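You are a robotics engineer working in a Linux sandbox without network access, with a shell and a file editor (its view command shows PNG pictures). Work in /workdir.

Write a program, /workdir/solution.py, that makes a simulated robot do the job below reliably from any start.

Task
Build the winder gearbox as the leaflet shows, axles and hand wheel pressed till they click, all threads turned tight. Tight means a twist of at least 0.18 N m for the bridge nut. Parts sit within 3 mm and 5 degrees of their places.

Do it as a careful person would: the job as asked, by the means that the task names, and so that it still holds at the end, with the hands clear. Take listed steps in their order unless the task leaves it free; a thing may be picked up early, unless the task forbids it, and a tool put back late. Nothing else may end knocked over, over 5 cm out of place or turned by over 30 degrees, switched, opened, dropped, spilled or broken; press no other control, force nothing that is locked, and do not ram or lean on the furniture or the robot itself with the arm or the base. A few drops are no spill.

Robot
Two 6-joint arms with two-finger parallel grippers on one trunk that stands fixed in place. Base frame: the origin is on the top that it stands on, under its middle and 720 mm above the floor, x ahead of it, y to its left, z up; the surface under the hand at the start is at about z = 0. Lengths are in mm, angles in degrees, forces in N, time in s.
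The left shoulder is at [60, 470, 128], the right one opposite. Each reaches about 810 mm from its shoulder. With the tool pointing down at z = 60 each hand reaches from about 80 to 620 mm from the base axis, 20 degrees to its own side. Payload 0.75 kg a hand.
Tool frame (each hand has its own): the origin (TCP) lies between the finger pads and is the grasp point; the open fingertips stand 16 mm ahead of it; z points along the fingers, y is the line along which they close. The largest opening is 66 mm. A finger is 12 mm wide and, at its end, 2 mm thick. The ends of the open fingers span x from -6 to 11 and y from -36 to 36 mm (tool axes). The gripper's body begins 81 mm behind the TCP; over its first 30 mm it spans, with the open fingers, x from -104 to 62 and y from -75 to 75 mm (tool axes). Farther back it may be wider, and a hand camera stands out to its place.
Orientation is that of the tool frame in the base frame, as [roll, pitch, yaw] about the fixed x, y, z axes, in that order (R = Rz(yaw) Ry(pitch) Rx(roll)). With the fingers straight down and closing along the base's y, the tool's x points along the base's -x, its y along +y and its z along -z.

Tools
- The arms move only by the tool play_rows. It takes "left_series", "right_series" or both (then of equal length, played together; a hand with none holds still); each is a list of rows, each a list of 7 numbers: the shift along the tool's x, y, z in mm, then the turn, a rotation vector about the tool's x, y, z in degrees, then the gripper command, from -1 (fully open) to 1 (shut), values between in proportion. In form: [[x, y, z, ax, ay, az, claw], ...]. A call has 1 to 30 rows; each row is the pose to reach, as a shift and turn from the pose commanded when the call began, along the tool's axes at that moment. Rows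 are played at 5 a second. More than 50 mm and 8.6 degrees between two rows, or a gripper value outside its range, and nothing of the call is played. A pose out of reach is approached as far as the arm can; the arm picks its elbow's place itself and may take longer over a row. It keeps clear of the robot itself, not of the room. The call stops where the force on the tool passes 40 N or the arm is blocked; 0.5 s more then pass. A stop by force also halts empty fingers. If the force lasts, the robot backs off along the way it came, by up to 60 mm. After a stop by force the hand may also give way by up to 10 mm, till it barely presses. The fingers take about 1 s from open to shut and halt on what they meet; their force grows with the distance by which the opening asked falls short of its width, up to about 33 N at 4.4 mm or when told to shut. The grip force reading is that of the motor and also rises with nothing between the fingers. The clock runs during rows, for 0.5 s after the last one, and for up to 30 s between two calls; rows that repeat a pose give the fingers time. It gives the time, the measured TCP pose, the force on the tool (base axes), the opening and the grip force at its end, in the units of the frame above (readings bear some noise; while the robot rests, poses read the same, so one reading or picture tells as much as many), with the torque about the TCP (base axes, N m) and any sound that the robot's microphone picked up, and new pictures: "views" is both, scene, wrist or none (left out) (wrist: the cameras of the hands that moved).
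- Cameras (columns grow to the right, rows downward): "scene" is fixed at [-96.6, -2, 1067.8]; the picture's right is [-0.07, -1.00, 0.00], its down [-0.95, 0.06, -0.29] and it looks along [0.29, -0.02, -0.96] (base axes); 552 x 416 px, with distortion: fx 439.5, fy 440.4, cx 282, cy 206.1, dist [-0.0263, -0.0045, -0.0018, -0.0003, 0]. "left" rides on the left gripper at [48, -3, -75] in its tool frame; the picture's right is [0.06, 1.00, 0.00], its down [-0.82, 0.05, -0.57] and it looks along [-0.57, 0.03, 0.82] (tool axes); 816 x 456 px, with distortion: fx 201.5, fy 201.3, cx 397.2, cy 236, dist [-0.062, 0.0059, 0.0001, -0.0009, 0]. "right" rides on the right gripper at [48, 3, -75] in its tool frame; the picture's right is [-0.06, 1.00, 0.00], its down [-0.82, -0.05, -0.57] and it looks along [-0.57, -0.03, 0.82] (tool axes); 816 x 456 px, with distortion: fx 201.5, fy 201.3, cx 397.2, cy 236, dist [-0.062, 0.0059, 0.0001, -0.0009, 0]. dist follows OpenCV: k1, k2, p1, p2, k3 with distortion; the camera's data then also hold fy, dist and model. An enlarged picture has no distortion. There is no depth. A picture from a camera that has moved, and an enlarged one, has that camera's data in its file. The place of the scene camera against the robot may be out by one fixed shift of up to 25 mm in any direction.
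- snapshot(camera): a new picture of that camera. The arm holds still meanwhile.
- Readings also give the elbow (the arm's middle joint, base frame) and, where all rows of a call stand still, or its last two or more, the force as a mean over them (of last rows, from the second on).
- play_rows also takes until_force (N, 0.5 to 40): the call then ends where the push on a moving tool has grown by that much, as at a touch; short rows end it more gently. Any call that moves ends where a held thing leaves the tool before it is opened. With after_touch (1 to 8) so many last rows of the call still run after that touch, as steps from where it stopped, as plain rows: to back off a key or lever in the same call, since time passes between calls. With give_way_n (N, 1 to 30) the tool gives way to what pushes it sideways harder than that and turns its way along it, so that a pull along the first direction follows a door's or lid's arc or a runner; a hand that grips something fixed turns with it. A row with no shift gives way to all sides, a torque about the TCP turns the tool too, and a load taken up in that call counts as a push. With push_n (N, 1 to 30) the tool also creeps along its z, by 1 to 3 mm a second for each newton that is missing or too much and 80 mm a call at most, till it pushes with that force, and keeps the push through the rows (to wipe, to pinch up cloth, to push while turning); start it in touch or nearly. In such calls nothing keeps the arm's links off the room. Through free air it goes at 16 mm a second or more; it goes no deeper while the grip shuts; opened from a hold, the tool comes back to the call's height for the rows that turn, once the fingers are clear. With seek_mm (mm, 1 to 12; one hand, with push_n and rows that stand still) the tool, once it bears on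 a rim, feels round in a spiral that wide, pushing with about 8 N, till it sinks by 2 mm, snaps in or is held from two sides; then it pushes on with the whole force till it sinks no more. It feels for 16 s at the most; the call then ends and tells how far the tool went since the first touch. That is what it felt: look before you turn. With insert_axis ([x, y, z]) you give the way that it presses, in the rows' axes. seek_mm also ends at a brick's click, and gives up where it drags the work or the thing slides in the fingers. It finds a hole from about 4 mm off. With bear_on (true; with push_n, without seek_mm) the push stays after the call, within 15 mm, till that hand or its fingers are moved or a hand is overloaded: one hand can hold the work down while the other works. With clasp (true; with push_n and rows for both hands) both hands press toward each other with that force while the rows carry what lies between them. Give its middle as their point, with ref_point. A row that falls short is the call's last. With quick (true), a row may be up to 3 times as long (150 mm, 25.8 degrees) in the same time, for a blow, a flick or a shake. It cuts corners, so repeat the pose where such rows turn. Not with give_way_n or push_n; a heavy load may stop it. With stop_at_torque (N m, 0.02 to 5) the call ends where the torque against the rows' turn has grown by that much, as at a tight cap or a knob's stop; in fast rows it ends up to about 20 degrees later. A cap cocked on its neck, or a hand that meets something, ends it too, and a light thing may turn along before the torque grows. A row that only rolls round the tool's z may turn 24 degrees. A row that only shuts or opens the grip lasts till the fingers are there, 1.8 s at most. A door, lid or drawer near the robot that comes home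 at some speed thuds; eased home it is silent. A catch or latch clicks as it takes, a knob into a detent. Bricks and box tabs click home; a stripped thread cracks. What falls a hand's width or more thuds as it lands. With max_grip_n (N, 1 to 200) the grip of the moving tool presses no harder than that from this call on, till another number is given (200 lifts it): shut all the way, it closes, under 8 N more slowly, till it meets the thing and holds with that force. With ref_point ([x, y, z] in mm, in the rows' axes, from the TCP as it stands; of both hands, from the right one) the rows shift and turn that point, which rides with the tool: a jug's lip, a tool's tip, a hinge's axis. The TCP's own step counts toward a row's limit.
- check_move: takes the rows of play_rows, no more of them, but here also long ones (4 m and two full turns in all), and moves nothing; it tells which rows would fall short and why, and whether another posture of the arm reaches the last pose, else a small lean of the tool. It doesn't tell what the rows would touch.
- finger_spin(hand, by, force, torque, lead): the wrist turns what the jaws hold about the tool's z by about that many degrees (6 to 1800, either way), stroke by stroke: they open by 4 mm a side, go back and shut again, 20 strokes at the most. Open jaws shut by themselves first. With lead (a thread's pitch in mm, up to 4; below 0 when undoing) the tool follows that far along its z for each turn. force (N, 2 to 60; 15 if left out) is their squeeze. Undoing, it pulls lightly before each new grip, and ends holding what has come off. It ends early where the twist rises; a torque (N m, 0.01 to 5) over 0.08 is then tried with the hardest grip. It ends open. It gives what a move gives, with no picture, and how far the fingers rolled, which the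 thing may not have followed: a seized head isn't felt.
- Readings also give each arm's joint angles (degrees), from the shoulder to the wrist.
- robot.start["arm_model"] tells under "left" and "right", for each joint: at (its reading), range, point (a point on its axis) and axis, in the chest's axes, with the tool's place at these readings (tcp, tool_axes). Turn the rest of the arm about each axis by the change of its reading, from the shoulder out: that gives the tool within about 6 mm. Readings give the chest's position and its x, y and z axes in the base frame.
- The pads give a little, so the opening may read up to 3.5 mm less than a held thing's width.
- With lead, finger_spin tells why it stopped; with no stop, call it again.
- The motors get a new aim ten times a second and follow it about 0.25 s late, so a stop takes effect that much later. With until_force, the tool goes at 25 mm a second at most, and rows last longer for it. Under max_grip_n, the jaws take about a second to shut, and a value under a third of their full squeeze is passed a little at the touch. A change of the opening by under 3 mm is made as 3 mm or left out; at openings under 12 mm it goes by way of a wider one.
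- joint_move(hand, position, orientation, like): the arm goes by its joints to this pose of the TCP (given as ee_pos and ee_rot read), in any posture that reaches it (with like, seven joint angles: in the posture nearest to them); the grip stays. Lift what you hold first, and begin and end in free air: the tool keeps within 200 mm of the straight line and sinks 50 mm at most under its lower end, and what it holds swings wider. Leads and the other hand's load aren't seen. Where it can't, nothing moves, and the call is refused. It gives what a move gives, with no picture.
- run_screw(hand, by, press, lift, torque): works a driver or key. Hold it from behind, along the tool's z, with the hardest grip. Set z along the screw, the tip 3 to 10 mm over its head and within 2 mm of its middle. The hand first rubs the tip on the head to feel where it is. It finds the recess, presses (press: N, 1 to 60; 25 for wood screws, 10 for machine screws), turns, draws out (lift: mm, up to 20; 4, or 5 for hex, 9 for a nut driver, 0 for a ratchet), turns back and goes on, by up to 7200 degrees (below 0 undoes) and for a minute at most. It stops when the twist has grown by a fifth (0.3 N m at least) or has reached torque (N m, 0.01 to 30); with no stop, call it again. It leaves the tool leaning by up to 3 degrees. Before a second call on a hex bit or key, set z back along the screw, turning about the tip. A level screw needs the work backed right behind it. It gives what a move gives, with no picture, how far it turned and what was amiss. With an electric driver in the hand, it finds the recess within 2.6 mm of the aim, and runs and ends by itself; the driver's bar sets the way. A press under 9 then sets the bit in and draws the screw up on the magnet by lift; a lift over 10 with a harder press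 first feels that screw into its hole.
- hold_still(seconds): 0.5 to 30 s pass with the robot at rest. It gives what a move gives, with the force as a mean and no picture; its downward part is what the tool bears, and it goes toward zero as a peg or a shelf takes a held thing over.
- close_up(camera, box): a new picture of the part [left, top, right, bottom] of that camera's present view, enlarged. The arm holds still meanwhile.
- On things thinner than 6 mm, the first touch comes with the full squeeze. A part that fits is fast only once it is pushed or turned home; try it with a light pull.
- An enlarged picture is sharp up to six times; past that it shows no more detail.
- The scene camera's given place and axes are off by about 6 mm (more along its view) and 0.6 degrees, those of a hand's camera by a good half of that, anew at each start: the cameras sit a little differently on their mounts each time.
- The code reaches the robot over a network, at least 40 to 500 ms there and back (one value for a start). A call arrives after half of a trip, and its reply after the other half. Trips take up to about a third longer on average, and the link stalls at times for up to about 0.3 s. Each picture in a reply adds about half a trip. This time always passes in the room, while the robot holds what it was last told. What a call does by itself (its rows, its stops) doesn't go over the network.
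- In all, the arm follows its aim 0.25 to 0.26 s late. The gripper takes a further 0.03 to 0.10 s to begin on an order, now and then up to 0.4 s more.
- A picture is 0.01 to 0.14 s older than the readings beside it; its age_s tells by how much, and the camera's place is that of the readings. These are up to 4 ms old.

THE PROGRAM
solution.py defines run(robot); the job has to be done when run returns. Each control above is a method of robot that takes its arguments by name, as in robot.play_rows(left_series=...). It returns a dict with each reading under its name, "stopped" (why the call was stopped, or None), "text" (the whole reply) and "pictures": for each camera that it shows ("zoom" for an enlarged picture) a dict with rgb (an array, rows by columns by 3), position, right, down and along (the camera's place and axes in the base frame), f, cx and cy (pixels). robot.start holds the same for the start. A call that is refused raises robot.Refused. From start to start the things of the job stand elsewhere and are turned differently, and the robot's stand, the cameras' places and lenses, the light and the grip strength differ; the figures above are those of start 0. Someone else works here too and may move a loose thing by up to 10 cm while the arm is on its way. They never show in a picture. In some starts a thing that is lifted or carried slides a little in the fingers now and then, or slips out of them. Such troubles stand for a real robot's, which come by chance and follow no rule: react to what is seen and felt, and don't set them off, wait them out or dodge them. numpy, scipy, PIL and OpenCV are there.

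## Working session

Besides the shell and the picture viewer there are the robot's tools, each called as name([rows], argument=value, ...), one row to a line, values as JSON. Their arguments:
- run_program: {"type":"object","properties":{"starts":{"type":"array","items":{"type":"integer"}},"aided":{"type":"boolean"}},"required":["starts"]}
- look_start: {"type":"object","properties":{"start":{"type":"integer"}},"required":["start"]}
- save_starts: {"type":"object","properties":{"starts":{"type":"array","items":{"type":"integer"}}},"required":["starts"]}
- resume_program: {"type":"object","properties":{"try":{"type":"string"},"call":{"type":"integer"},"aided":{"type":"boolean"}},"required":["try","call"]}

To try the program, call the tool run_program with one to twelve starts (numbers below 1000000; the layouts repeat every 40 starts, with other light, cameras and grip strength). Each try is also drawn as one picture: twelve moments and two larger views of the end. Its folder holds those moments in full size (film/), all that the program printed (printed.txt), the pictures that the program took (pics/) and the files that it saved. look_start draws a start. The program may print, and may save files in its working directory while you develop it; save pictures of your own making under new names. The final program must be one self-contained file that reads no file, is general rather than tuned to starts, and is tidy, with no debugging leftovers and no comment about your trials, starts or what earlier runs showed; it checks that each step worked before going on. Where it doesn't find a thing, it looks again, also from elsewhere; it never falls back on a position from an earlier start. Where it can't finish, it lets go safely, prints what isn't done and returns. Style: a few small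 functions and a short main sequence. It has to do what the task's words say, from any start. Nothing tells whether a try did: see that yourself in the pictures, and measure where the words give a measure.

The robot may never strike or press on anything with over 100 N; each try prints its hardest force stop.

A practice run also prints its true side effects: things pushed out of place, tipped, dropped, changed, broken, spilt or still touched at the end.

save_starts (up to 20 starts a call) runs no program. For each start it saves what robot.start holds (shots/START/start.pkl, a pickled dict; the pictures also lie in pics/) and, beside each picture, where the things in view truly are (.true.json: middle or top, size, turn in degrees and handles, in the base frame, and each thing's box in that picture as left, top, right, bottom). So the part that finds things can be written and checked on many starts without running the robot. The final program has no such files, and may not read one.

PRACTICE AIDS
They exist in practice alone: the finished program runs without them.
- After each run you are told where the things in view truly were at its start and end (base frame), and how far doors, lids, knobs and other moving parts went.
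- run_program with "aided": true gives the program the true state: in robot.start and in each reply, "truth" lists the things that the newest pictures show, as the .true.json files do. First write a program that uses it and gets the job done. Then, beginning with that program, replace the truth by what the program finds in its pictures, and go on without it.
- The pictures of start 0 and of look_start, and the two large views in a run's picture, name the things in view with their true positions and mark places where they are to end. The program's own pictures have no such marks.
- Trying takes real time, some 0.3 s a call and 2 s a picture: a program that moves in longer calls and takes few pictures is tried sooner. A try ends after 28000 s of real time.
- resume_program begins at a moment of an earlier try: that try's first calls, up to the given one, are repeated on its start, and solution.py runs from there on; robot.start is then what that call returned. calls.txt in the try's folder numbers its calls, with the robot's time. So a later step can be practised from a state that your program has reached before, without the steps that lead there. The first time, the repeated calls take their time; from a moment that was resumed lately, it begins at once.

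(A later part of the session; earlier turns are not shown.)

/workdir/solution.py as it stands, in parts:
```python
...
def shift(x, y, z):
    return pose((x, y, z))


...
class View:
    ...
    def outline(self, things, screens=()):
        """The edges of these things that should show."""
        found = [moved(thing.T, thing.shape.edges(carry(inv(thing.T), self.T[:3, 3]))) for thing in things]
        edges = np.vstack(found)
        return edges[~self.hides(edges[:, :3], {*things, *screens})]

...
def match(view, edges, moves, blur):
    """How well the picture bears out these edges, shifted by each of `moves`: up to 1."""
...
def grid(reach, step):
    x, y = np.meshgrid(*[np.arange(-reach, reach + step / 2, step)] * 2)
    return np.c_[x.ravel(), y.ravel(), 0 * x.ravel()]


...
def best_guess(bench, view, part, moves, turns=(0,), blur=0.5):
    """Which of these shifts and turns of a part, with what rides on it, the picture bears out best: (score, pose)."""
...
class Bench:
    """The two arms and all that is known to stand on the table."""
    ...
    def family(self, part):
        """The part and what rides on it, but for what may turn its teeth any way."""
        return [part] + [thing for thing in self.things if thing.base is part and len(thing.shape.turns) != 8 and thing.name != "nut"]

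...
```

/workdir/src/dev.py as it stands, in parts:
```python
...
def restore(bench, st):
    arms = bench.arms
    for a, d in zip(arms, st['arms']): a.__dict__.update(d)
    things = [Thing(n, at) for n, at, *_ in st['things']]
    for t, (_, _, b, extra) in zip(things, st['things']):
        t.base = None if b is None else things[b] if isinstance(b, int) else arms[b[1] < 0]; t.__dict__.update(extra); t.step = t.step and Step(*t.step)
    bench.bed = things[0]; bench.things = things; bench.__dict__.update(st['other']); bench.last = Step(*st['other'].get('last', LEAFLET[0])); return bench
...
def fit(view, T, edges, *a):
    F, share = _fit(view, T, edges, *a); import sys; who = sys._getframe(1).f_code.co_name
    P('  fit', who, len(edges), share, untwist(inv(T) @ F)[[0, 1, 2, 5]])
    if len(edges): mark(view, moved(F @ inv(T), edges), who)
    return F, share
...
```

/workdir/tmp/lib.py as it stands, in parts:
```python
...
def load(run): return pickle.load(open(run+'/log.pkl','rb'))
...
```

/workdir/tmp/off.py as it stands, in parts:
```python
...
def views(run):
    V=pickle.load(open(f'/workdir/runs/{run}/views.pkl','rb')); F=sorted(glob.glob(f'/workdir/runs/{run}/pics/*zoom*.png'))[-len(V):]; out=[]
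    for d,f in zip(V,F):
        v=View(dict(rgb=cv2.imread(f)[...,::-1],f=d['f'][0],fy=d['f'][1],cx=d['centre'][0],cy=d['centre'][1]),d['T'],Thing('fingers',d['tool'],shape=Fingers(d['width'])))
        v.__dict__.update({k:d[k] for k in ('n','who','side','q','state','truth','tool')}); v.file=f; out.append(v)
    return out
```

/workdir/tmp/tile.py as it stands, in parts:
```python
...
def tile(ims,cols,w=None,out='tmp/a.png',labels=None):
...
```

View /workdir/tmp/b.png

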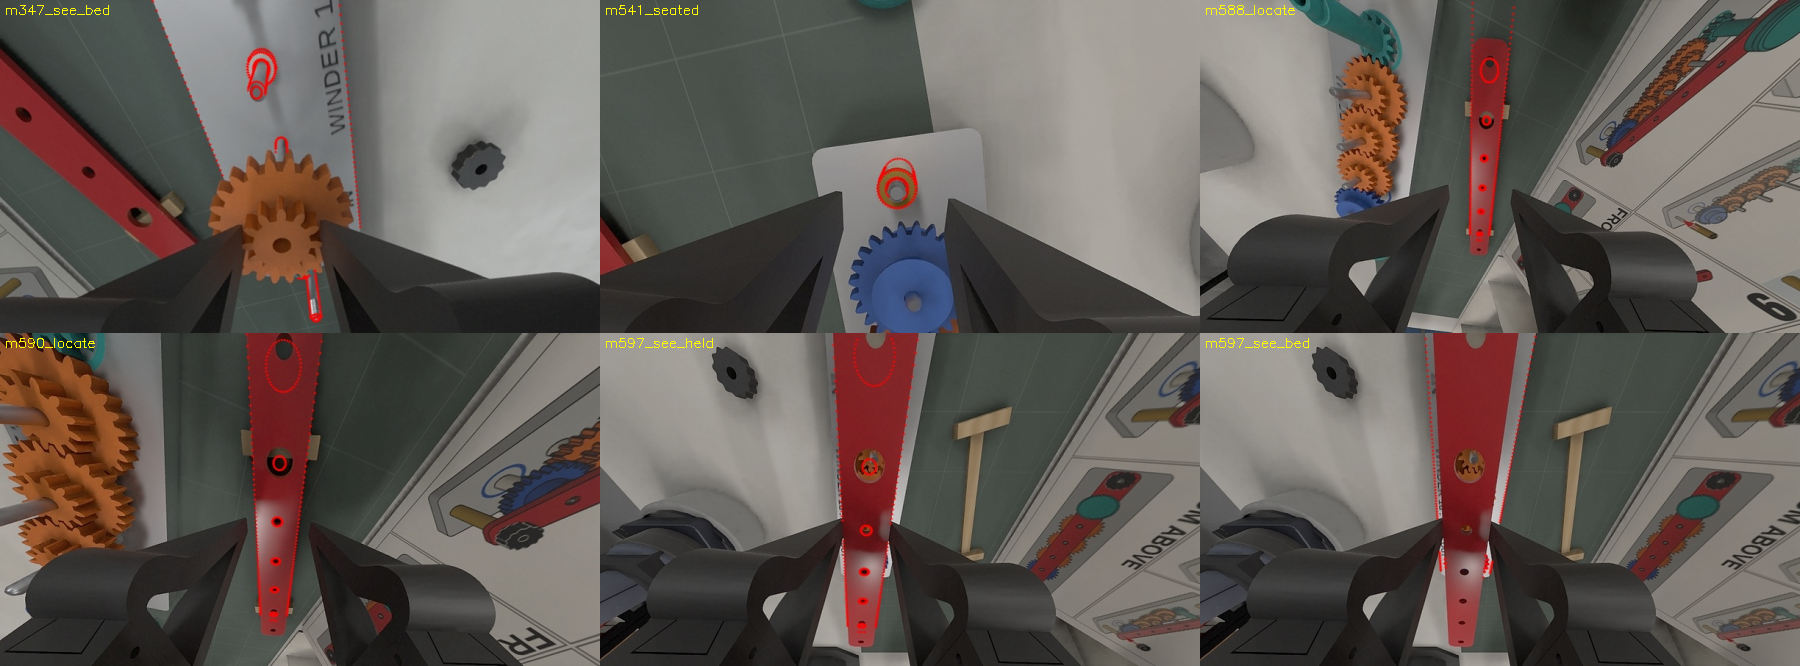

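```bash
cd /workdir; ls runs/039_start12/film; python3 - <<'EOF'
import cv2,glob,numpy as np,sys
sys.path.insert(0,'tmp'); from tile import tile
F=sorted(glob.glob('runs/039_start12/film/*'))
ims=[cv2.imread(f) for f in F]; print([i.shape for i in ims][:2])
h,w=ims[0].shape[:2]
tile([ims[i][:int(h*.55),int(w*.15):int(w*.75)] for i in (0,5,8,9,10,11)],3,600,labels=[F[i][-12:] for i in (0,5,8,9,10,11)])
EOF
```

```text
00_0s.png
01_42s.png
02_84s.png
03_154s.png
04_213s.png
05_295s.png
06_409s.png
07_568s.png
08_742s.png
09_920s.png
10_1082s.png
11_1230s.png
[(400, 640, 3), (400, 640, 3)]
```

View /workdir/tmp/a.png

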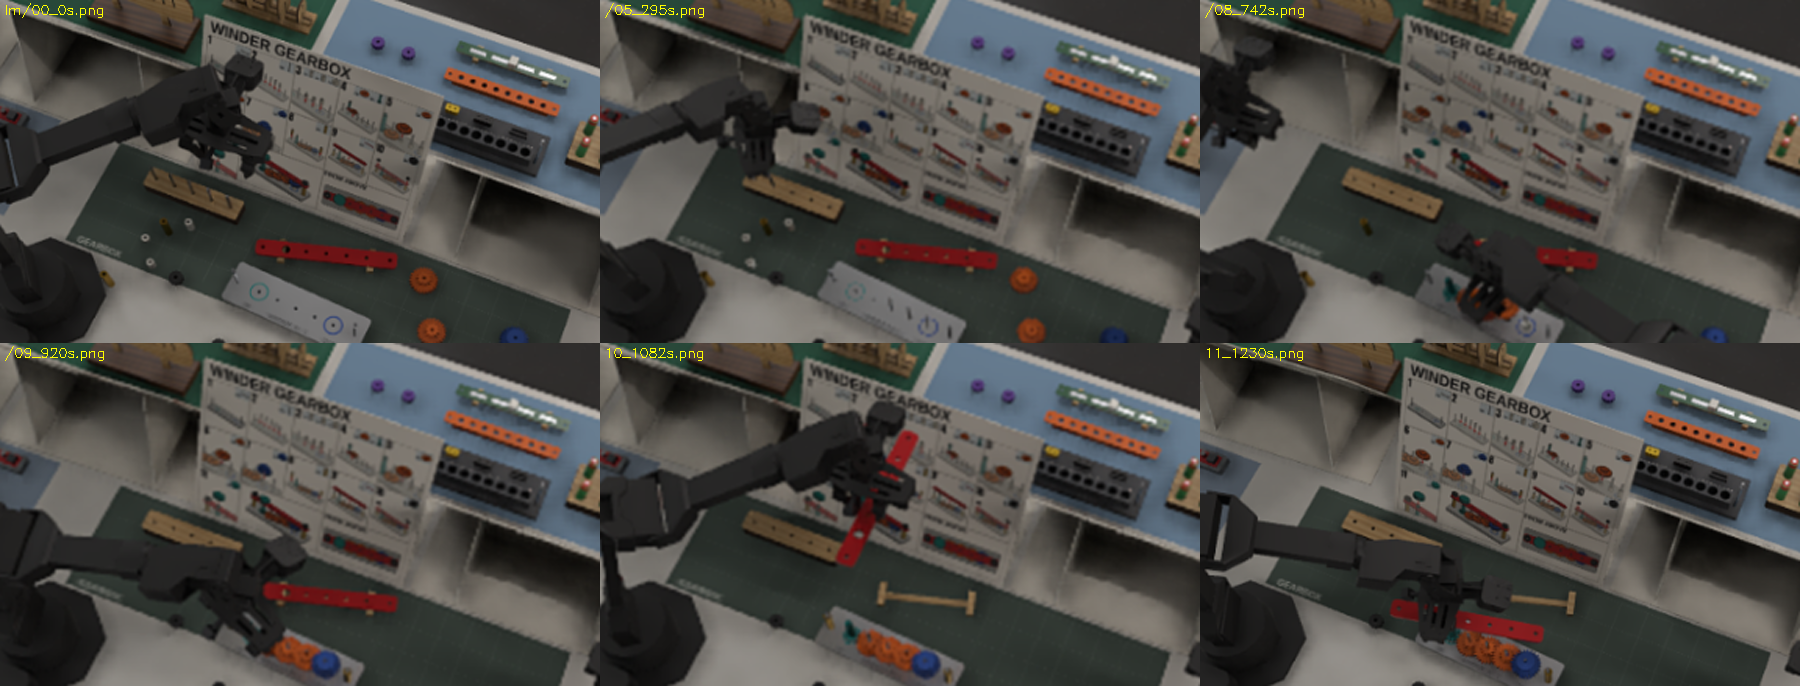

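```bash
cd /workdir; python3 - <<'EOF'
import cv2,json
im=cv2.imread('runs/039_start12/pics/000_scene.png'); print(im.shape, json.load(open('runs/039_start12/pics/000_scene.json')))
im=cv2.resize(im[60:300,100:420],None,fx=4,fy=4,interpolation=cv2.INTER_CUBIC); cv2.imwrite('tmp/a.png',im)
EOF
sed -n '640,668p' runs/039_start12/calls.txt | cut -c1-100 | head -5; python3 - <<'EOF'
import pickle
L=pickle.load(open('/workdir/runs/039_start12/log.pkl','rb'))
for i in list(range(638,652))+list(range(660,728)):
    n,k,r=L[i]
    if 'left_ee_pos' in r and (i<652 or max(r['left_ee_pos'][0],r['right_ee_pos'][0])>255): print(i,r['time'],r['left_ee_pos'],r['left_ee_rot'][2],r['left_ft_force'],[(t['centre'],t['yaw'],t['tilt']) for t in r.get('truth') or [] if 'bridge' in t['name']])
EOF
```

```text
(416, 552, 3) {'position': [-199.1, -225.9, 1409.3], 'right': [0.3757, -0.9268, 0.0], 'down': [-0.8764, -0.3553, -0.3252], 'along': [0.3014, 0.1222, -0.9456], 'f': 553.1, 'cx': 282.0, 'cy': 206.1, 'fy': 554.2, 'dist': [-0.0263, -0.0045, -0.0018, -0.0003, 0], 'model': 'radial', 'age_s': 0.026}
640 1077.2 s play_rows
641 1081.6 s play_rows
642 1081.7 s close_up
643 1084.7 s play_rows
644 1084.8 s close_up
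638 1074.2 [193.0, 43.1, 99.0] 87.3 [-1.5, 5.2, 10.7] [([194.0, 12.0, 83.0], -93.0, 1)]
639 1075.8 [193.5, 42.8, 172.8] 87.0 [0.2, -1.2, -5.5] [([195.0, 12.0, 157.0], -93.0, 2)]
640 1077.2 [193.9, 42.8, 174.1] 87.0 [-0.6, -1.1, -5.2] [([195.0, 11.0, 158.0], -93.0, 2)]
641 1081.6 [318.8, 117.6, 274.3] 179.4 [-7.4, 9.6, -7.0] [([355.0, 119.0, 259.0], 0.0, 2)]
643 1084.7 [125.8, 95.2, 268.9] 179.9 [3.0, -10.6, 3.8] [([163.0, 97.0, 253.0], 0.0, 2)]
645 1087.5 [133.7, 253.6, 273.4] -179.5 [1.6, -6.8, 3.9] [([171.0, 256.0, 257.0], 0.0, 2)]
647 1091.2 [315.4, 297.0, 272.5] -179.8 [-7.5, 2.7, -5.7] [([351.0, 299.0, 256.0], 0.0, 2)]
649 1095.2 [302.5, 496.4, 276.0] -179.8 [7.3, -0.7, 3.4] [([337.0, 499.0, 256.0], 2.0, 8)]
651 1096.7 [251.9, 467.3, 236.9] -179.7 [4.4, 2.3, 4.4] [([287.0, 470.0, 216.0], 2.0, 8)]
660 1114.8 [250.6, 466.5, 235.2] -179.7 [2.1, 0.4, 0.7] [([285.0, 469.0, 215.0], 2.0, 8)]
662 1116.7 [250.6, 466.5, 235.1] -179.7 [2.4, 1.0, 0.5] [([285.0, 469.0, 215.0], 1.0, 8)]
663 1122.5 [191.3, -24.0, 126.9] 105.9 [-3.9, 14.0, -3.0] [([204.0, -55.0, 107.0], -73.0, 9)]
665 1124.7 [190.6, -27.4, 105.4] 105.5 [-0.4, 5.5, 0.0] [([203.0, -59.0, 85.0], -74.0, 9)]
666 1126.3 [190.9, -28.5, 95.3] 105.7 [1.2, -3.2, 5.7] [([203.0, -60.0, 81.0], -74.0, 1)]
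667 1127.3 [190.1, -28.0, 95.6] 105.7 [1.2, -4.5, 0.1] [([202.0, -60.0, 81.0], -74.0, 1)]
668 1129.5 [190.8, -28.1, 91.7] 105.7 [-3.0, 13.4, 4.5] [([203.0, -60.0, 81.0], -75.0, 6)]
669 1130.9 [190.8, -28.2, 91.7] 105.7 [-3.0, 10.3, 10.1] [([203.0, -60.0, 81.0], -75.0, 6)]
670 1132.3 [190.8, -28.3, 91.7] 105.7 [-1.0, 8.7, 15.2] [([203.0, -60.0, 81.0], -75.0, 6)]
671 1133.7 [190.9, -28.4, 91.7] 105.7 [0.1, -0.5, 23.1] [([203.0, -60.0, 81.0], -75.0, 6)]
672 1135.0 [190.8, -28.4, 91.6] 105.7 [-2.0, 10.5, 20.5] [([203.0, -60.0, 81.0], -75.0, 6)]
673 1136.4 [190.9, -28.5, 91.5] 105.7 [-0.2, 2.4, 28.2] [([203.0, -60.0, 81.0], -75.0, 6)]
674 1137.8 [190.7, -28.6, 90.6] 105.7 [-3.6, 14.3, 26.4] [([203.0, -60.0, 81.0], -75.0, 6)]
675 1139.2 [190.8, -28.6, 89.8] 105.7 [-1.7, 4.7, 31.7] [([203.0, -60.0, 81.0], -75.0, 6)]
676 1140.6 [190.8, -28.6, 88.2] 105.7 [0.4, 0.1, 35.2] [([203.0, -60.0, 81.0], -75.0, 6)]
677 1142.0 [192.0, -33.5, 96.4] 105.7 [0.1, 0.7, -5.4] [([204.0, -65.0, 90.0], -75.0, 7)]
678 1143.2 [192.1, -33.7, 124.9] 105.6 [0.8, -1.2, -5.7] [([204.0, -65.0, 118.0], -75.0, 7)]
679 1148.2 [252.0, 464.8, 234.1] -179.7 [5.0, -2.9, 2.9] [([287.0, 467.0, 227.0], 0.0, 8)]
698 1181.5 [250.1, 465.2, 232.7] -179.6 [2.2, -1.3, -1.0] [([285.0, 467.0, 226.0], 0.0, 7)]
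699 1186.5 [192.5, 47.7, 125.0] 106.1 [-3.5, 10.8, -2.2] [([205.0, 17.0, 118.0], -74.0, 7)]
701 1188.5 [192.7, 47.1, 105.7] 106.2 [-0.7, -1.5, 2.6] [([205.0, 16.0, 99.0], -74.0, 7)]
702 1190.1 [192.9, 47.7, 91.3] 106.1 [0.0, -0.8, 2.8] [([205.0, 17.0, 84.0], -75.0, 7)]
703 1191.1 [195.7, 45.8, 91.0] 106.0 [2.6, -5.9, -1.5] [([208.0, 15.0, 84.0], -75.0, 7)]
704 1192.1 [194.6, 45.7, 90.8] 106.1 [2.9, -7.1, 0.4] [([207.0, 15.0, 84.0], -75.0, 7)]
705 1194.3 [194.7, 45.7, 86.6] 106.1 [-3.0, 6.9, 3.0] [([207.0, 15.0, 78.0], -74.0, 4)]
706 1195.7 [194.7, 45.6, 84.2] 106.1 [-2.3, 8.6, 4.9] [([207.0, 15.0, 73.0], -74.0, 0)]
707 1197.1 [194.8, 45.2, 84.1] 106.1 [0.2, -0.3, 11.4] [([207.0, 14.0, 73.0], -74.0, 0)]
708 1198.5 [194.7, 45.4, 84.2] 106.1 [-1.1, 5.1, 13.7] [([207.0, 14.0, 73.0], -74.0, 0)]
709 1199.8 [197.2, 41.5, 95.5] 106.0 [1.7, -1.1, -4.8] [([209.0, 10.0, 85.0], -75.0, 1)]
710 1201.0 [196.9, 42.0, 128.5] 105.9 [0.8, -0.8, -5.4] [([209.0, 11.0, 118.0], -74.0, 2)]
711 1203.0 [194.9, 79.3, 119.8] 105.9 [2.8, -10.9, -0.3] [([207.0, 48.0, 109.0], -75.0, 0)]
713 1204.8 [197.2, 83.7, 107.5] 105.9 [2.6, -9.8, -0.8] [([209.0, 53.0, 97.0], -75.0, 0)]
714 1206.6 [197.1, 83.6, 95.1] 105.9 [-0.9, -2.1, 7.9] [([209.0, 53.0, 82.0], -75.0, 4)]
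715 1208.8 [197.6, 82.7, 90.8] 105.9 [-2.4, 7.8, 8.2] [([209.0, 53.0, 73.0], -75.0, 11)]
716 1210.2 [197.8, 82.2, 90.7] 105.9 [-2.4, 6.4, 12.8] [([210.0, 52.0, 73.0], -75.0, 11)]
717 1211.6 [197.8, 81.9, 90.6] 105.9 [0.3, -0.6, 19.4] [([210.0, 52.0, 73.0], -75.0, 11)]
718 1213.2 [197.9, 81.6, 90.5] 105.9 [-2.9, 7.0, 19.5] [([210.0, 52.0, 73.0], -75.0, 11)]
719 1214.6 [198.0, 81.4, 90.4] 105.9 [-3.1, 7.0, 23.7] [([210.0, 51.0, 73.0], -75.0, 11)]
720 1216.0 [197.8, 81.3, 90.4] 105.9 [0.9, 0.7, 27.9] [([210.0, 51.0, 73.0], -75.0, 11)]
721 1217.4 [197.9, 81.0, 90.2] 105.9 [0.8, 0.3, 31.4] [([210.0, 51.0, 73.0], -75.0, 11)]
722 1218.8 [198.0, 80.8, 88.3] 105.9 [-0.4, 1.9, 31.7] [([210.0, 51.0, 73.0], -75.0, 11)]
723 1220.2 [198.0, 80.8, 87.8] 105.9 [-0.6, 0.0, 34.2] [([210.0, 51.0, 73.0], -75.0, 11)]
724 1221.6 [198.1, 81.0, 91.2] 105.9 [0.7, -0.6, -6.0] [([210.0, 51.0, 76.0], -75.0, 11)]
725 1222.8 [197.8, 81.3, 129.5] 106.0 [0.9, 0.3, -6.4] [([210.0, 51.0, 114.0], -75.0, 11)]
726 1229.5 [196.1, 118.2, 119.2] 105.8 [2.8, -10.4, -0.8] [([208.0, 88.0, 104.0], -75.0, 11)]
```

View /workdir/tmp/a.png

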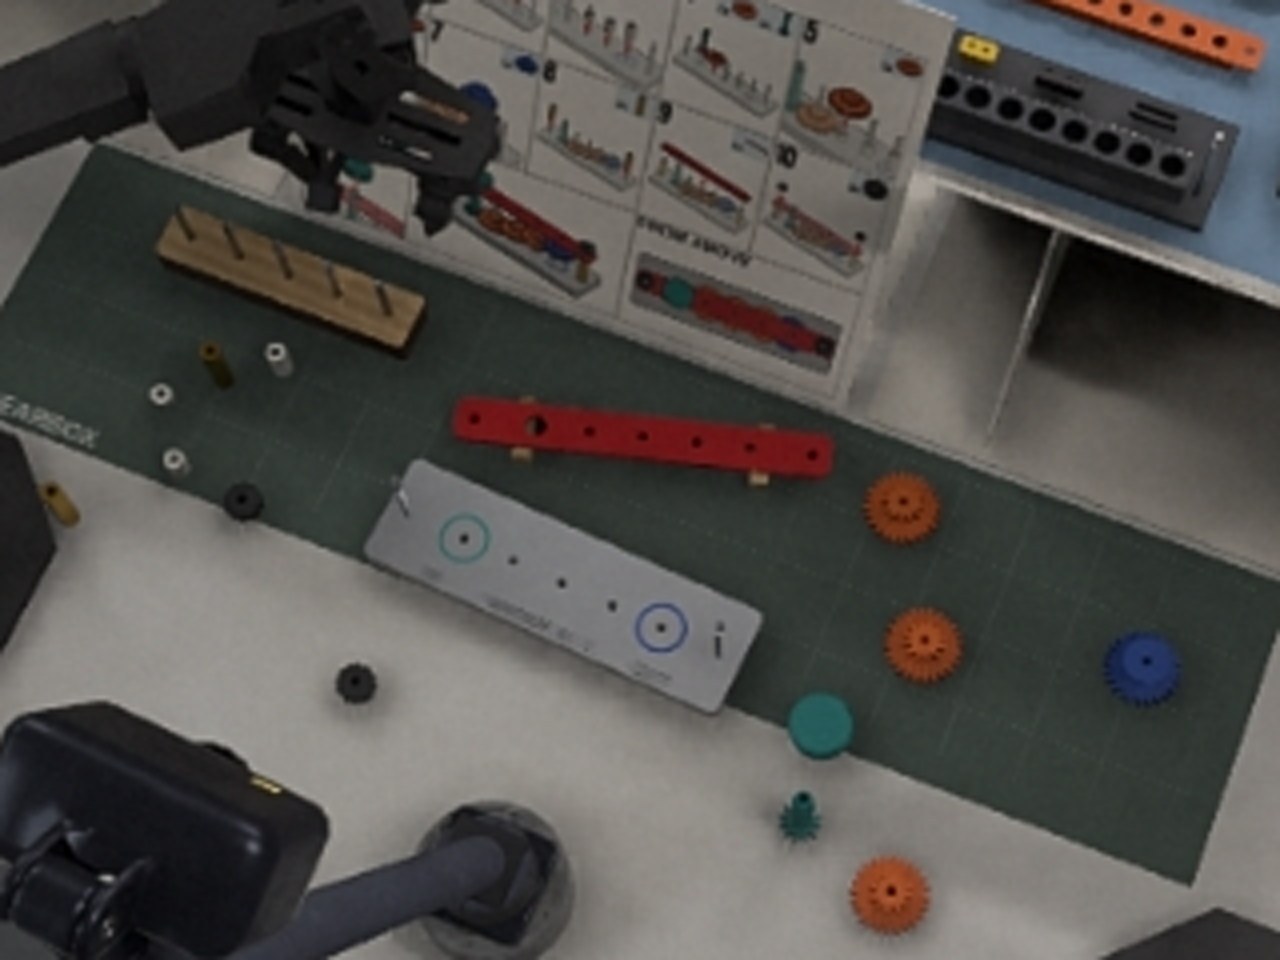

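```bash
cd /workdir; python3 - <<'EOF'
import cv2,json,numpy as np,sys
sys.path.insert(0,'tmp'); from tile import tile
R='runs/039_start12/pics/000_'
a=cv2.imread(R+'scene.png'); b=cv2.imread(R+'right.png'); c=cv2.imread(R+'left.png')
a=cv2.resize(a[0:228,60:468],None,fx=2,fy=2,interpolation=cv2.INTER_CUBIC)
tile([a,b,c],2,816)
EOF
```

```text
(no output)
```

View /workdir/tmp/a.png

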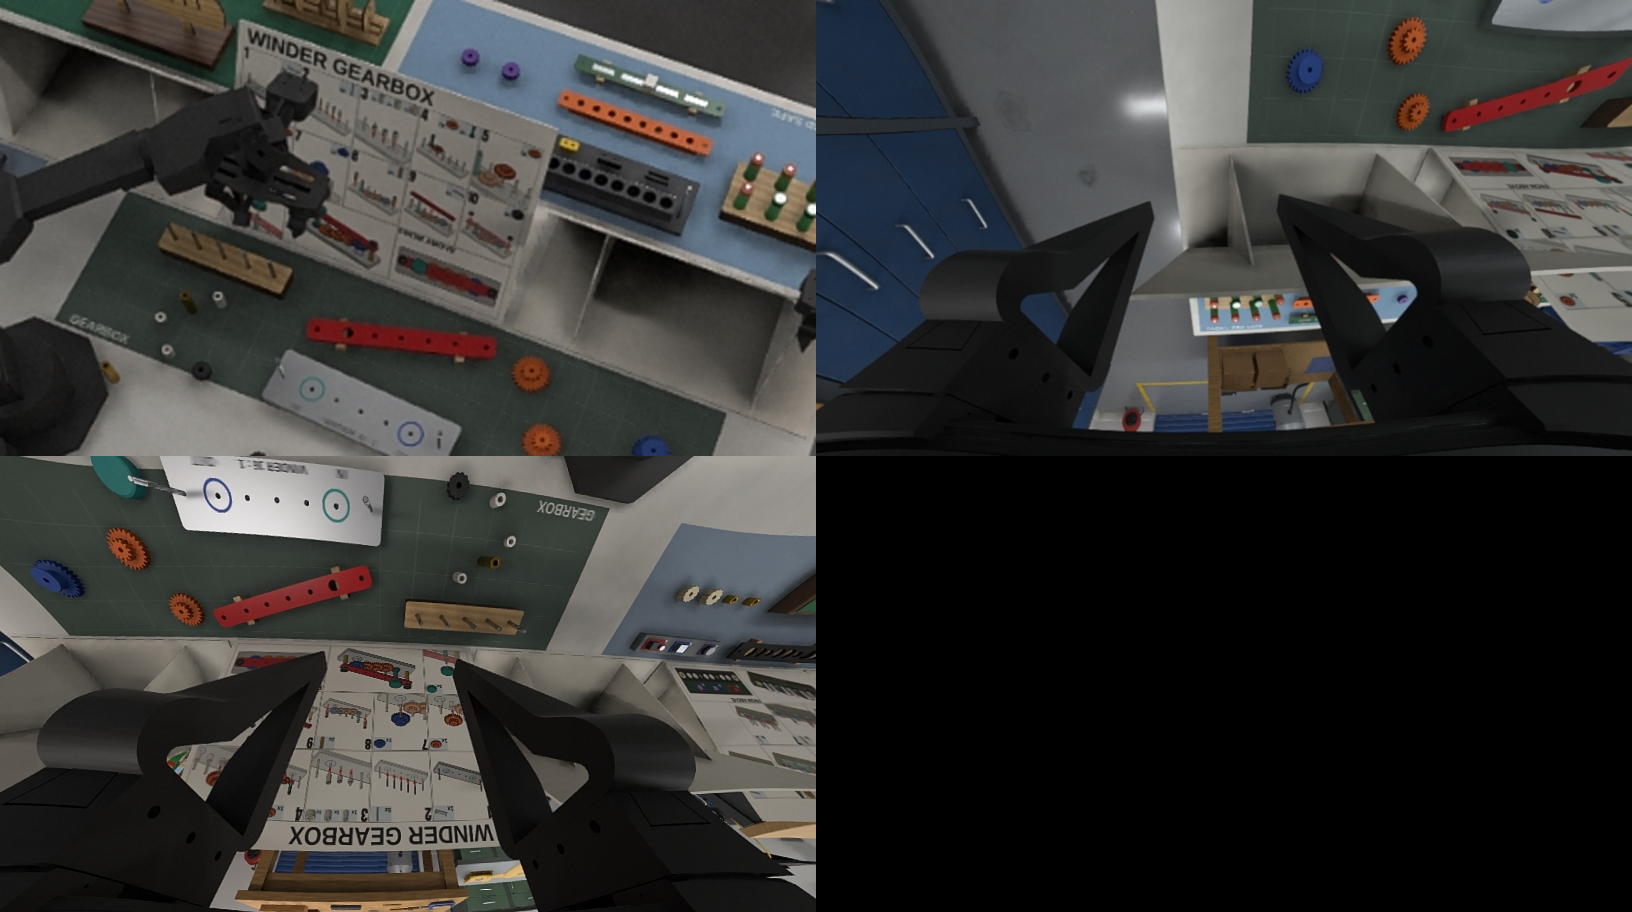

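```bash
cd /workdir; python3 - <<'EOF'
import cv2,json,numpy as np,pickle
R='runs/039_start12/pics/000_'
def ray(c,u,v):
    j=json.load(open(R+c+'.json')); K=np.array([[j['f'],0,j['cx']],[0,j['fy'],j['cy']],[0,0,1]])
    x,y=cv2.undistortPoints(np.array([[[u,v]]],float),K,np.array(j['dist']))[0,0]
    return np.array(j['position']),x*np.array(j['right'])+y*np.array(j['down'])+np.array(j['along'])
o,d=ray('scene',310.75,160.5); print('foot',o-d*o[2]/d[2])
o2,d2=ray('left',400,394)
for u in ((181,10),(338.5,64)):
    o,d=ray('scene',*u); t=np.linalg.solve(np.c_[d,-d2][[0,2]],(o2-o)[[0,2]]); print('top',o+t[0]*d)
o,d=ray('left',672,668-456); print('wh foot',o-d*o[2]/d[2])
L=pickle.load(open('/workdir/runs/039_start12/log.pkl','rb'))
for k in ('left_ee_pos','left_elbow'):
    P=np.array([r[k]+[i] for i,(n,_,r) in enumerate(L) if k in r]); print(k,P[np.argsort(-P[:,1])[:4]])
EOF
```

```text
foot [403.70817076 -67.53672887   0.        ]
top [555.32079115 354.27933577 256.53149155]
top [556.06850832 -67.35738092 256.31230616]
wh foot [402.29861841 800.70489493   0.        ]
left_ee_pos [[303.5 527.7 278.3 359. ]
 [302.5 496.4 276.  649. ]
 [304.9 495.9 273.7  44. ]
 [302.4 471.9 274.1 553. ]]
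left_elbow [[ 1.000e-01  5.679e+02  4.121e+02  5.240e+02]
 [ 2.110e+01  5.620e+02  4.170e+02  3.550e+02]
 [ 7.000e+00  5.581e+02  4.159e+02  5.170e+02]
 [-1.000e+00  5.439e+02  4.179e+02  2.570e+02]]
```

```bash
cd /workdir; python3 - <<'EOF'
import cv2,glob,numpy as np,sys
sys.path.insert(0,'tmp'); from tile import tile
F=sorted(glob.glob('runs/039_start12/film/*'))
ims=[cv2.imread(f).astype(np.float32) for f in F]
ims=[i*100/np.median(i[:,60:580]) for i in ims]
d=[np.clip(abs(ims[i]-ims[1])*4,0,255).astype(np.uint8) for i in (6,8,9,10,11)]
tile([ims[1].clip(0,255).astype(np.uint8)]+d,3,600,labels=[F[i][-12:] for i in (1,6,8,9,10,11)])
EOF
grep -h "side effects" runs/*/printed.txt | head -3; ls runs/039_start12/pics | tail -2
```

```text
785_zoom.json
785_zoom.png
```

View /workdir/tmp/a.png

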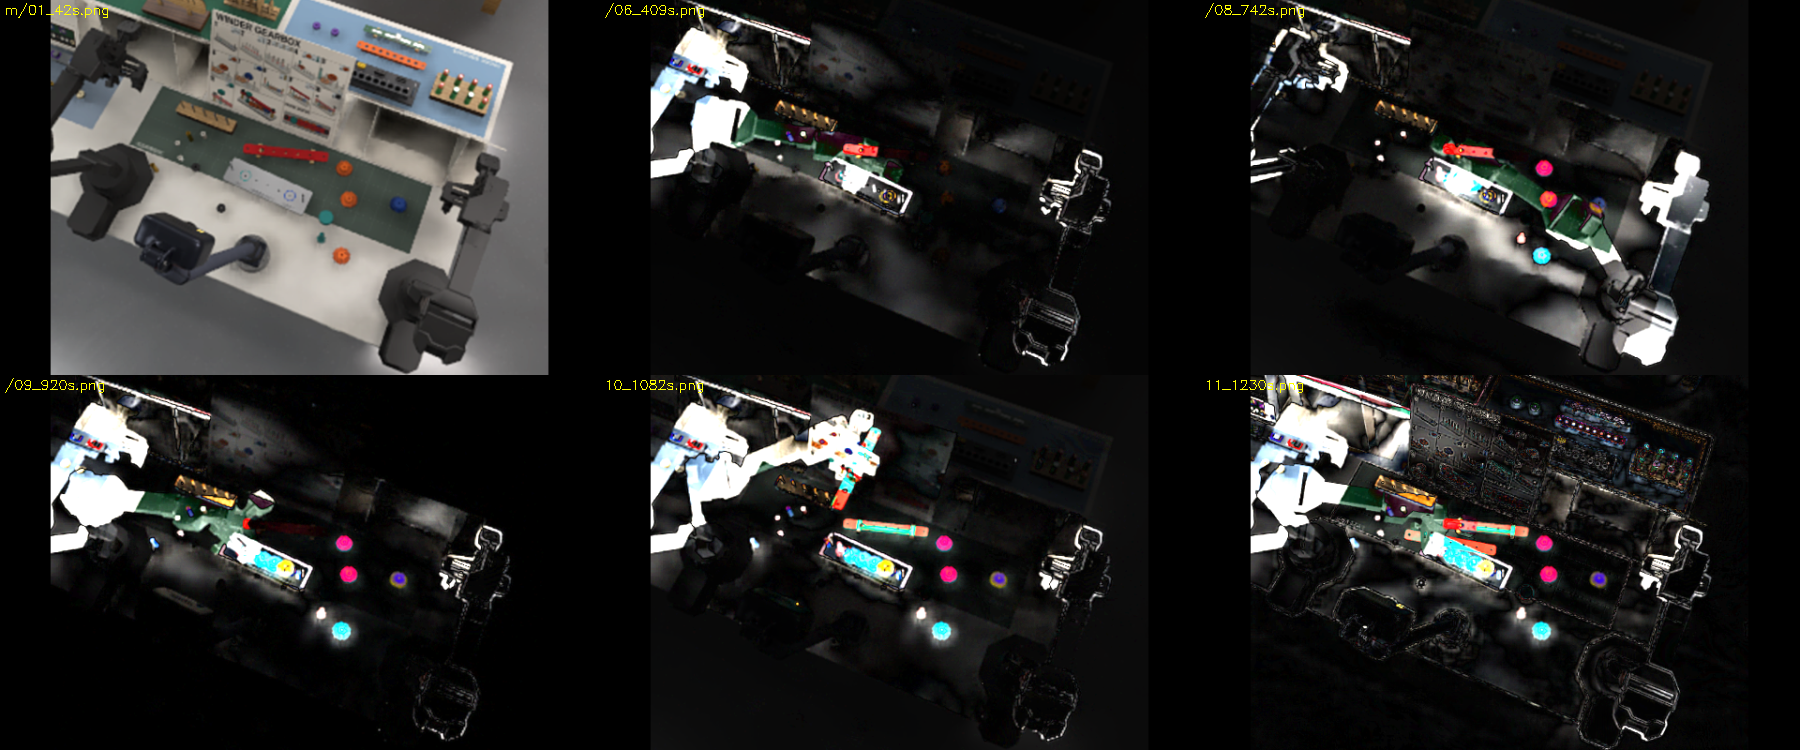

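```bash
cd /workdir; python3 - <<'EOF'
import cv2,glob,numpy as np,sys
sys.path.insert(0,'tmp'); from tile import tile
F=sorted(glob.glob('runs/039_start12/film/*'))
I=(0,1,2,3,10,11)
tile([cv2.imread(F[i])[:130,50:290] for i in I],3,600,labels=[F[i][-12:] for i in I])
EOF
```

```text
(no output)
```

View /workdir/tmp/a.png

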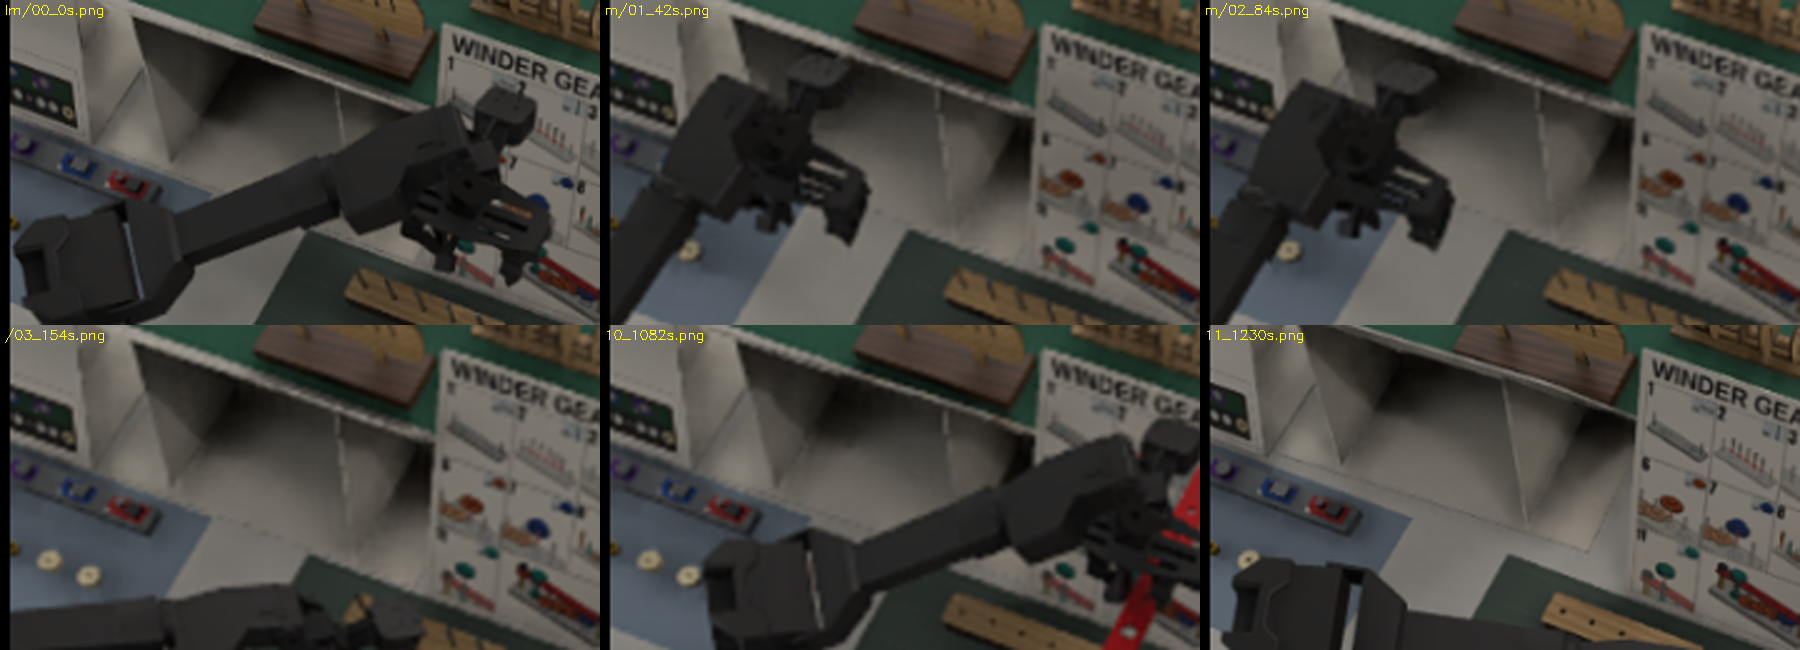

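```bash
cd /workdir; python3 - <<'EOF'
import cv2,json,numpy as np,pickle,glob,sys
R='runs/039_start12/pics/000_'
def ray(c,u,v):
    j=json.load(open(R+c+'.json')); K=np.array([[j['f'],0,j['cx']],[0,j['fy'],j['cy']],[0,0,1]])
    x,y=cv2.undistortPoints(np.array([[[u,v]]],float),K,np.array(j['dist']))[0,0]
    return np.array(j['position']),x*np.array(j['right'])+y*np.array(j['down'])+np.array(j['along'])
o,d=ray('scene',400,126); o2,d2=ray('right',434,296)
t=np.linalg.solve(np.c_[d,-d2][[0,2]],(o2-o)[[0,2]]); print('top',o+t[0]*d)
o,d=ray('scene',60+588/2,340/2); print('gusset foot',o-d*o[2]/d[2])
o,d=ray('right',414,156); print('gusset foot',o-d*o[2]/d[2])
sys.path.insert(0,'tmp'); from tile import tile
F=[f'shots/{s}/pics/000_scene.png' for s in range(0,40,2)]
import os; print(os.listdir('shots/0'), os.listdir('shots/0/pics'))
tile([cv2.imread(f) for f in F if os.path.exists(f)],5,380,labels=range(0,40,2))
EOF
```

```text
top [ 457.72880473 -257.47084885  248.40813194]
gusset foot [ 422.00009183 -188.33802137    0.        ]
gusset foot [ 422.05184924 -446.08845208    0.        ]
['start.pkl', 'pics'] ['000_scene.png', '000_left.json', '000_left.png', '000_scene.json', '000_scene.true.json', '000_right.true.json', '000_right.png', '000_left.true.json', '000_right.json']
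```

View /workdir/tmp/a.png

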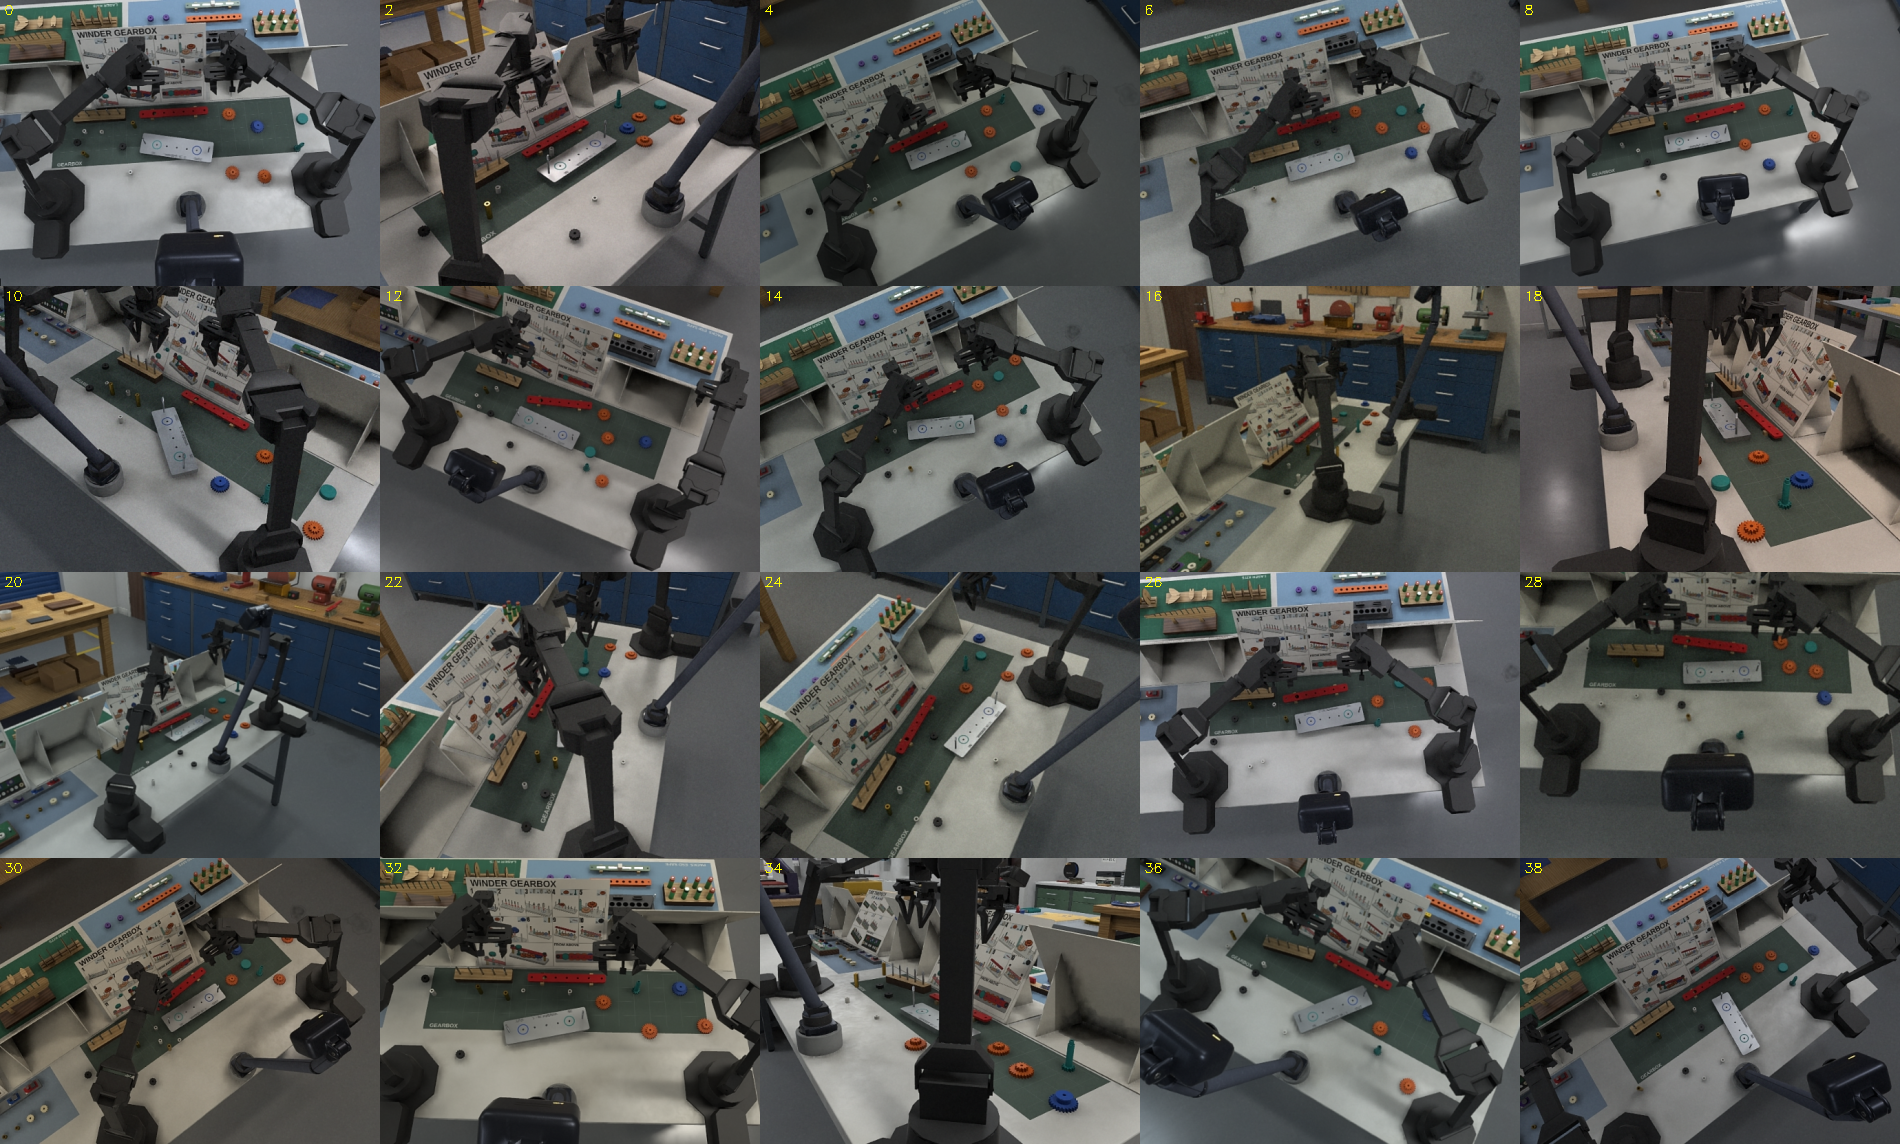

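```bash
cd /workdir; nproc; for d in runs/039*; do echo $d $(stat -c %y $d/s0*.pkl | sort | head -1 | cut -c12-19) $(stat -c %y $d/out.txt | cut -c12-19)  $(stat -c %y $d/solution.py | cut -c12-19) $(stat -c %y $d/pics/*zoom.png | sort | sed -n '1p;$p' | cut -c12-19); done; cat > tmp/t43.py <<'EOF'
exec(open('/workdir/tmp/off.py').read())
for f in ('d_arm','e_cal','f_plan','g_find','h_job'): exec(open(f'/workdir/src/{f}.py').read())
exec(open('/workdir/src/dev.py').read().split('_fit, _look')[0])
class R: start={}
def bench_of(v): return restore(Bench(R),v.state)
EOF
cat > tmp/t44.py <<'EOF'
exec(open('/workdir/tmp/t43.py').read())
rng=np.random.default_rng(0)
for run in ('039_start12','036_start30','036_start8'):
  for v in views(run):
    if v.who not in ('line_up','see_seated','press'): continue
    b=bench_of(v)
    for a in b.arms: a.__class__=type('A',(Arm,),{'T':v.tool})
    bed=b.bed; o=[]
    T0=bed.T
    for d in ((0,0,0),(7,5,0),(36.35,0,0),(-25,30,0),(0,22,0),(20,0,0)):
        bed.T=T0@shift(*d)
        s,bed.T=best_guess(b,v,bed,grid(12,1))
        edges=v.outline(b.family(bed),b.things)
        T,share=fit(v,bed.T,edges,np.array([2,2,.5,.1,.1,.5]),(2.5,1.5,1,.6,.4)); bed.T=T
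        m=match(v,v.outline(b.family(bed),b.things),np.zeros((1,3)),.4)[0]
        o.append('%.2f/%.2f'%(share,m)+('(%.1f)'%norm((T-T0)[:2,3]) if len(o)<2 else ''))
    print(run[-7:],v.n,v.who[:6],len(edges),' '.join(o))
EOF
python3 tmp/t44.py | awk 'NR<=42 || NR%3==0'
```

```text
2
runs/039_start1 12:38:51 12:51:11 12:37:22 00:00:00 00:00:00
runs/039_start12 12:38:25 13:10:21 12:37:24 00:00:00 00:00:00
runs/039_start30 12:38:25 12:46:32 12:37:23 00:00:00 00:00:00
runs/039_start8 12:38:29 12:53:37 12:37:23 00:00:00 00:00:00
```

```bash
cd /workdir; python3 - <<'EOF'
import pickle,glob,collections
V=pickle.load(open('runs/039_start12/views.pkl','rb')); print(len(V),collections.Counter(v['who'] for v in V), len(glob.glob('runs/039_start12/pics/*zoom*.png')))
EOF
python3 tmp/t44.py | head
```

```text
145 Counter({'tour': 41, 'locate': 41, 'line_up': 25, 'see_seated': 16, 'calibrate': 10, 'press': 9, 'find_fingers': 2, 'enter': 1}) 145
```

```bash
cd /workdir; sed -i 's/^exec(open(.\/workdir\/src\/dev.py.*$/&\nviews=_views/; s/^for f in (.d_arm/_views=views\n&/' tmp/t43.py; cat tmp/t43.py; python3 -c "
exec(open('/workdir/tmp/t43.py').read())
V=views('039_start12'); print(len(V), V[20].who)"; python3 tmp/t44.py 2>&1 | head -5
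```

```text
exec(open('/workdir/tmp/off.py').read())
_views=views
for f in ('d_arm','e_cal','f_plan','g_find','h_job'): exec(open(f'/workdir/src/{f}.py').read())
exec(open('/workdir/src/dev.py').read().split('_fit, _look')[0])
views=_views
class R: start={}
def bench_of(v): return restore(Bench(R),v.state)
145 tour
```

```bash
cd /workdir; wc tmp/t44.py; python3 tmp/t44.py; echo rc $?; free -g | head -2
```

```text
 17  42 832 tmp/t44.py
rc 137
               total        used        free      shared  buff/cache   available
Mem:               3           0           3           0           0           3bash:  7017 Killed                     python3 tmp/t44.py
```

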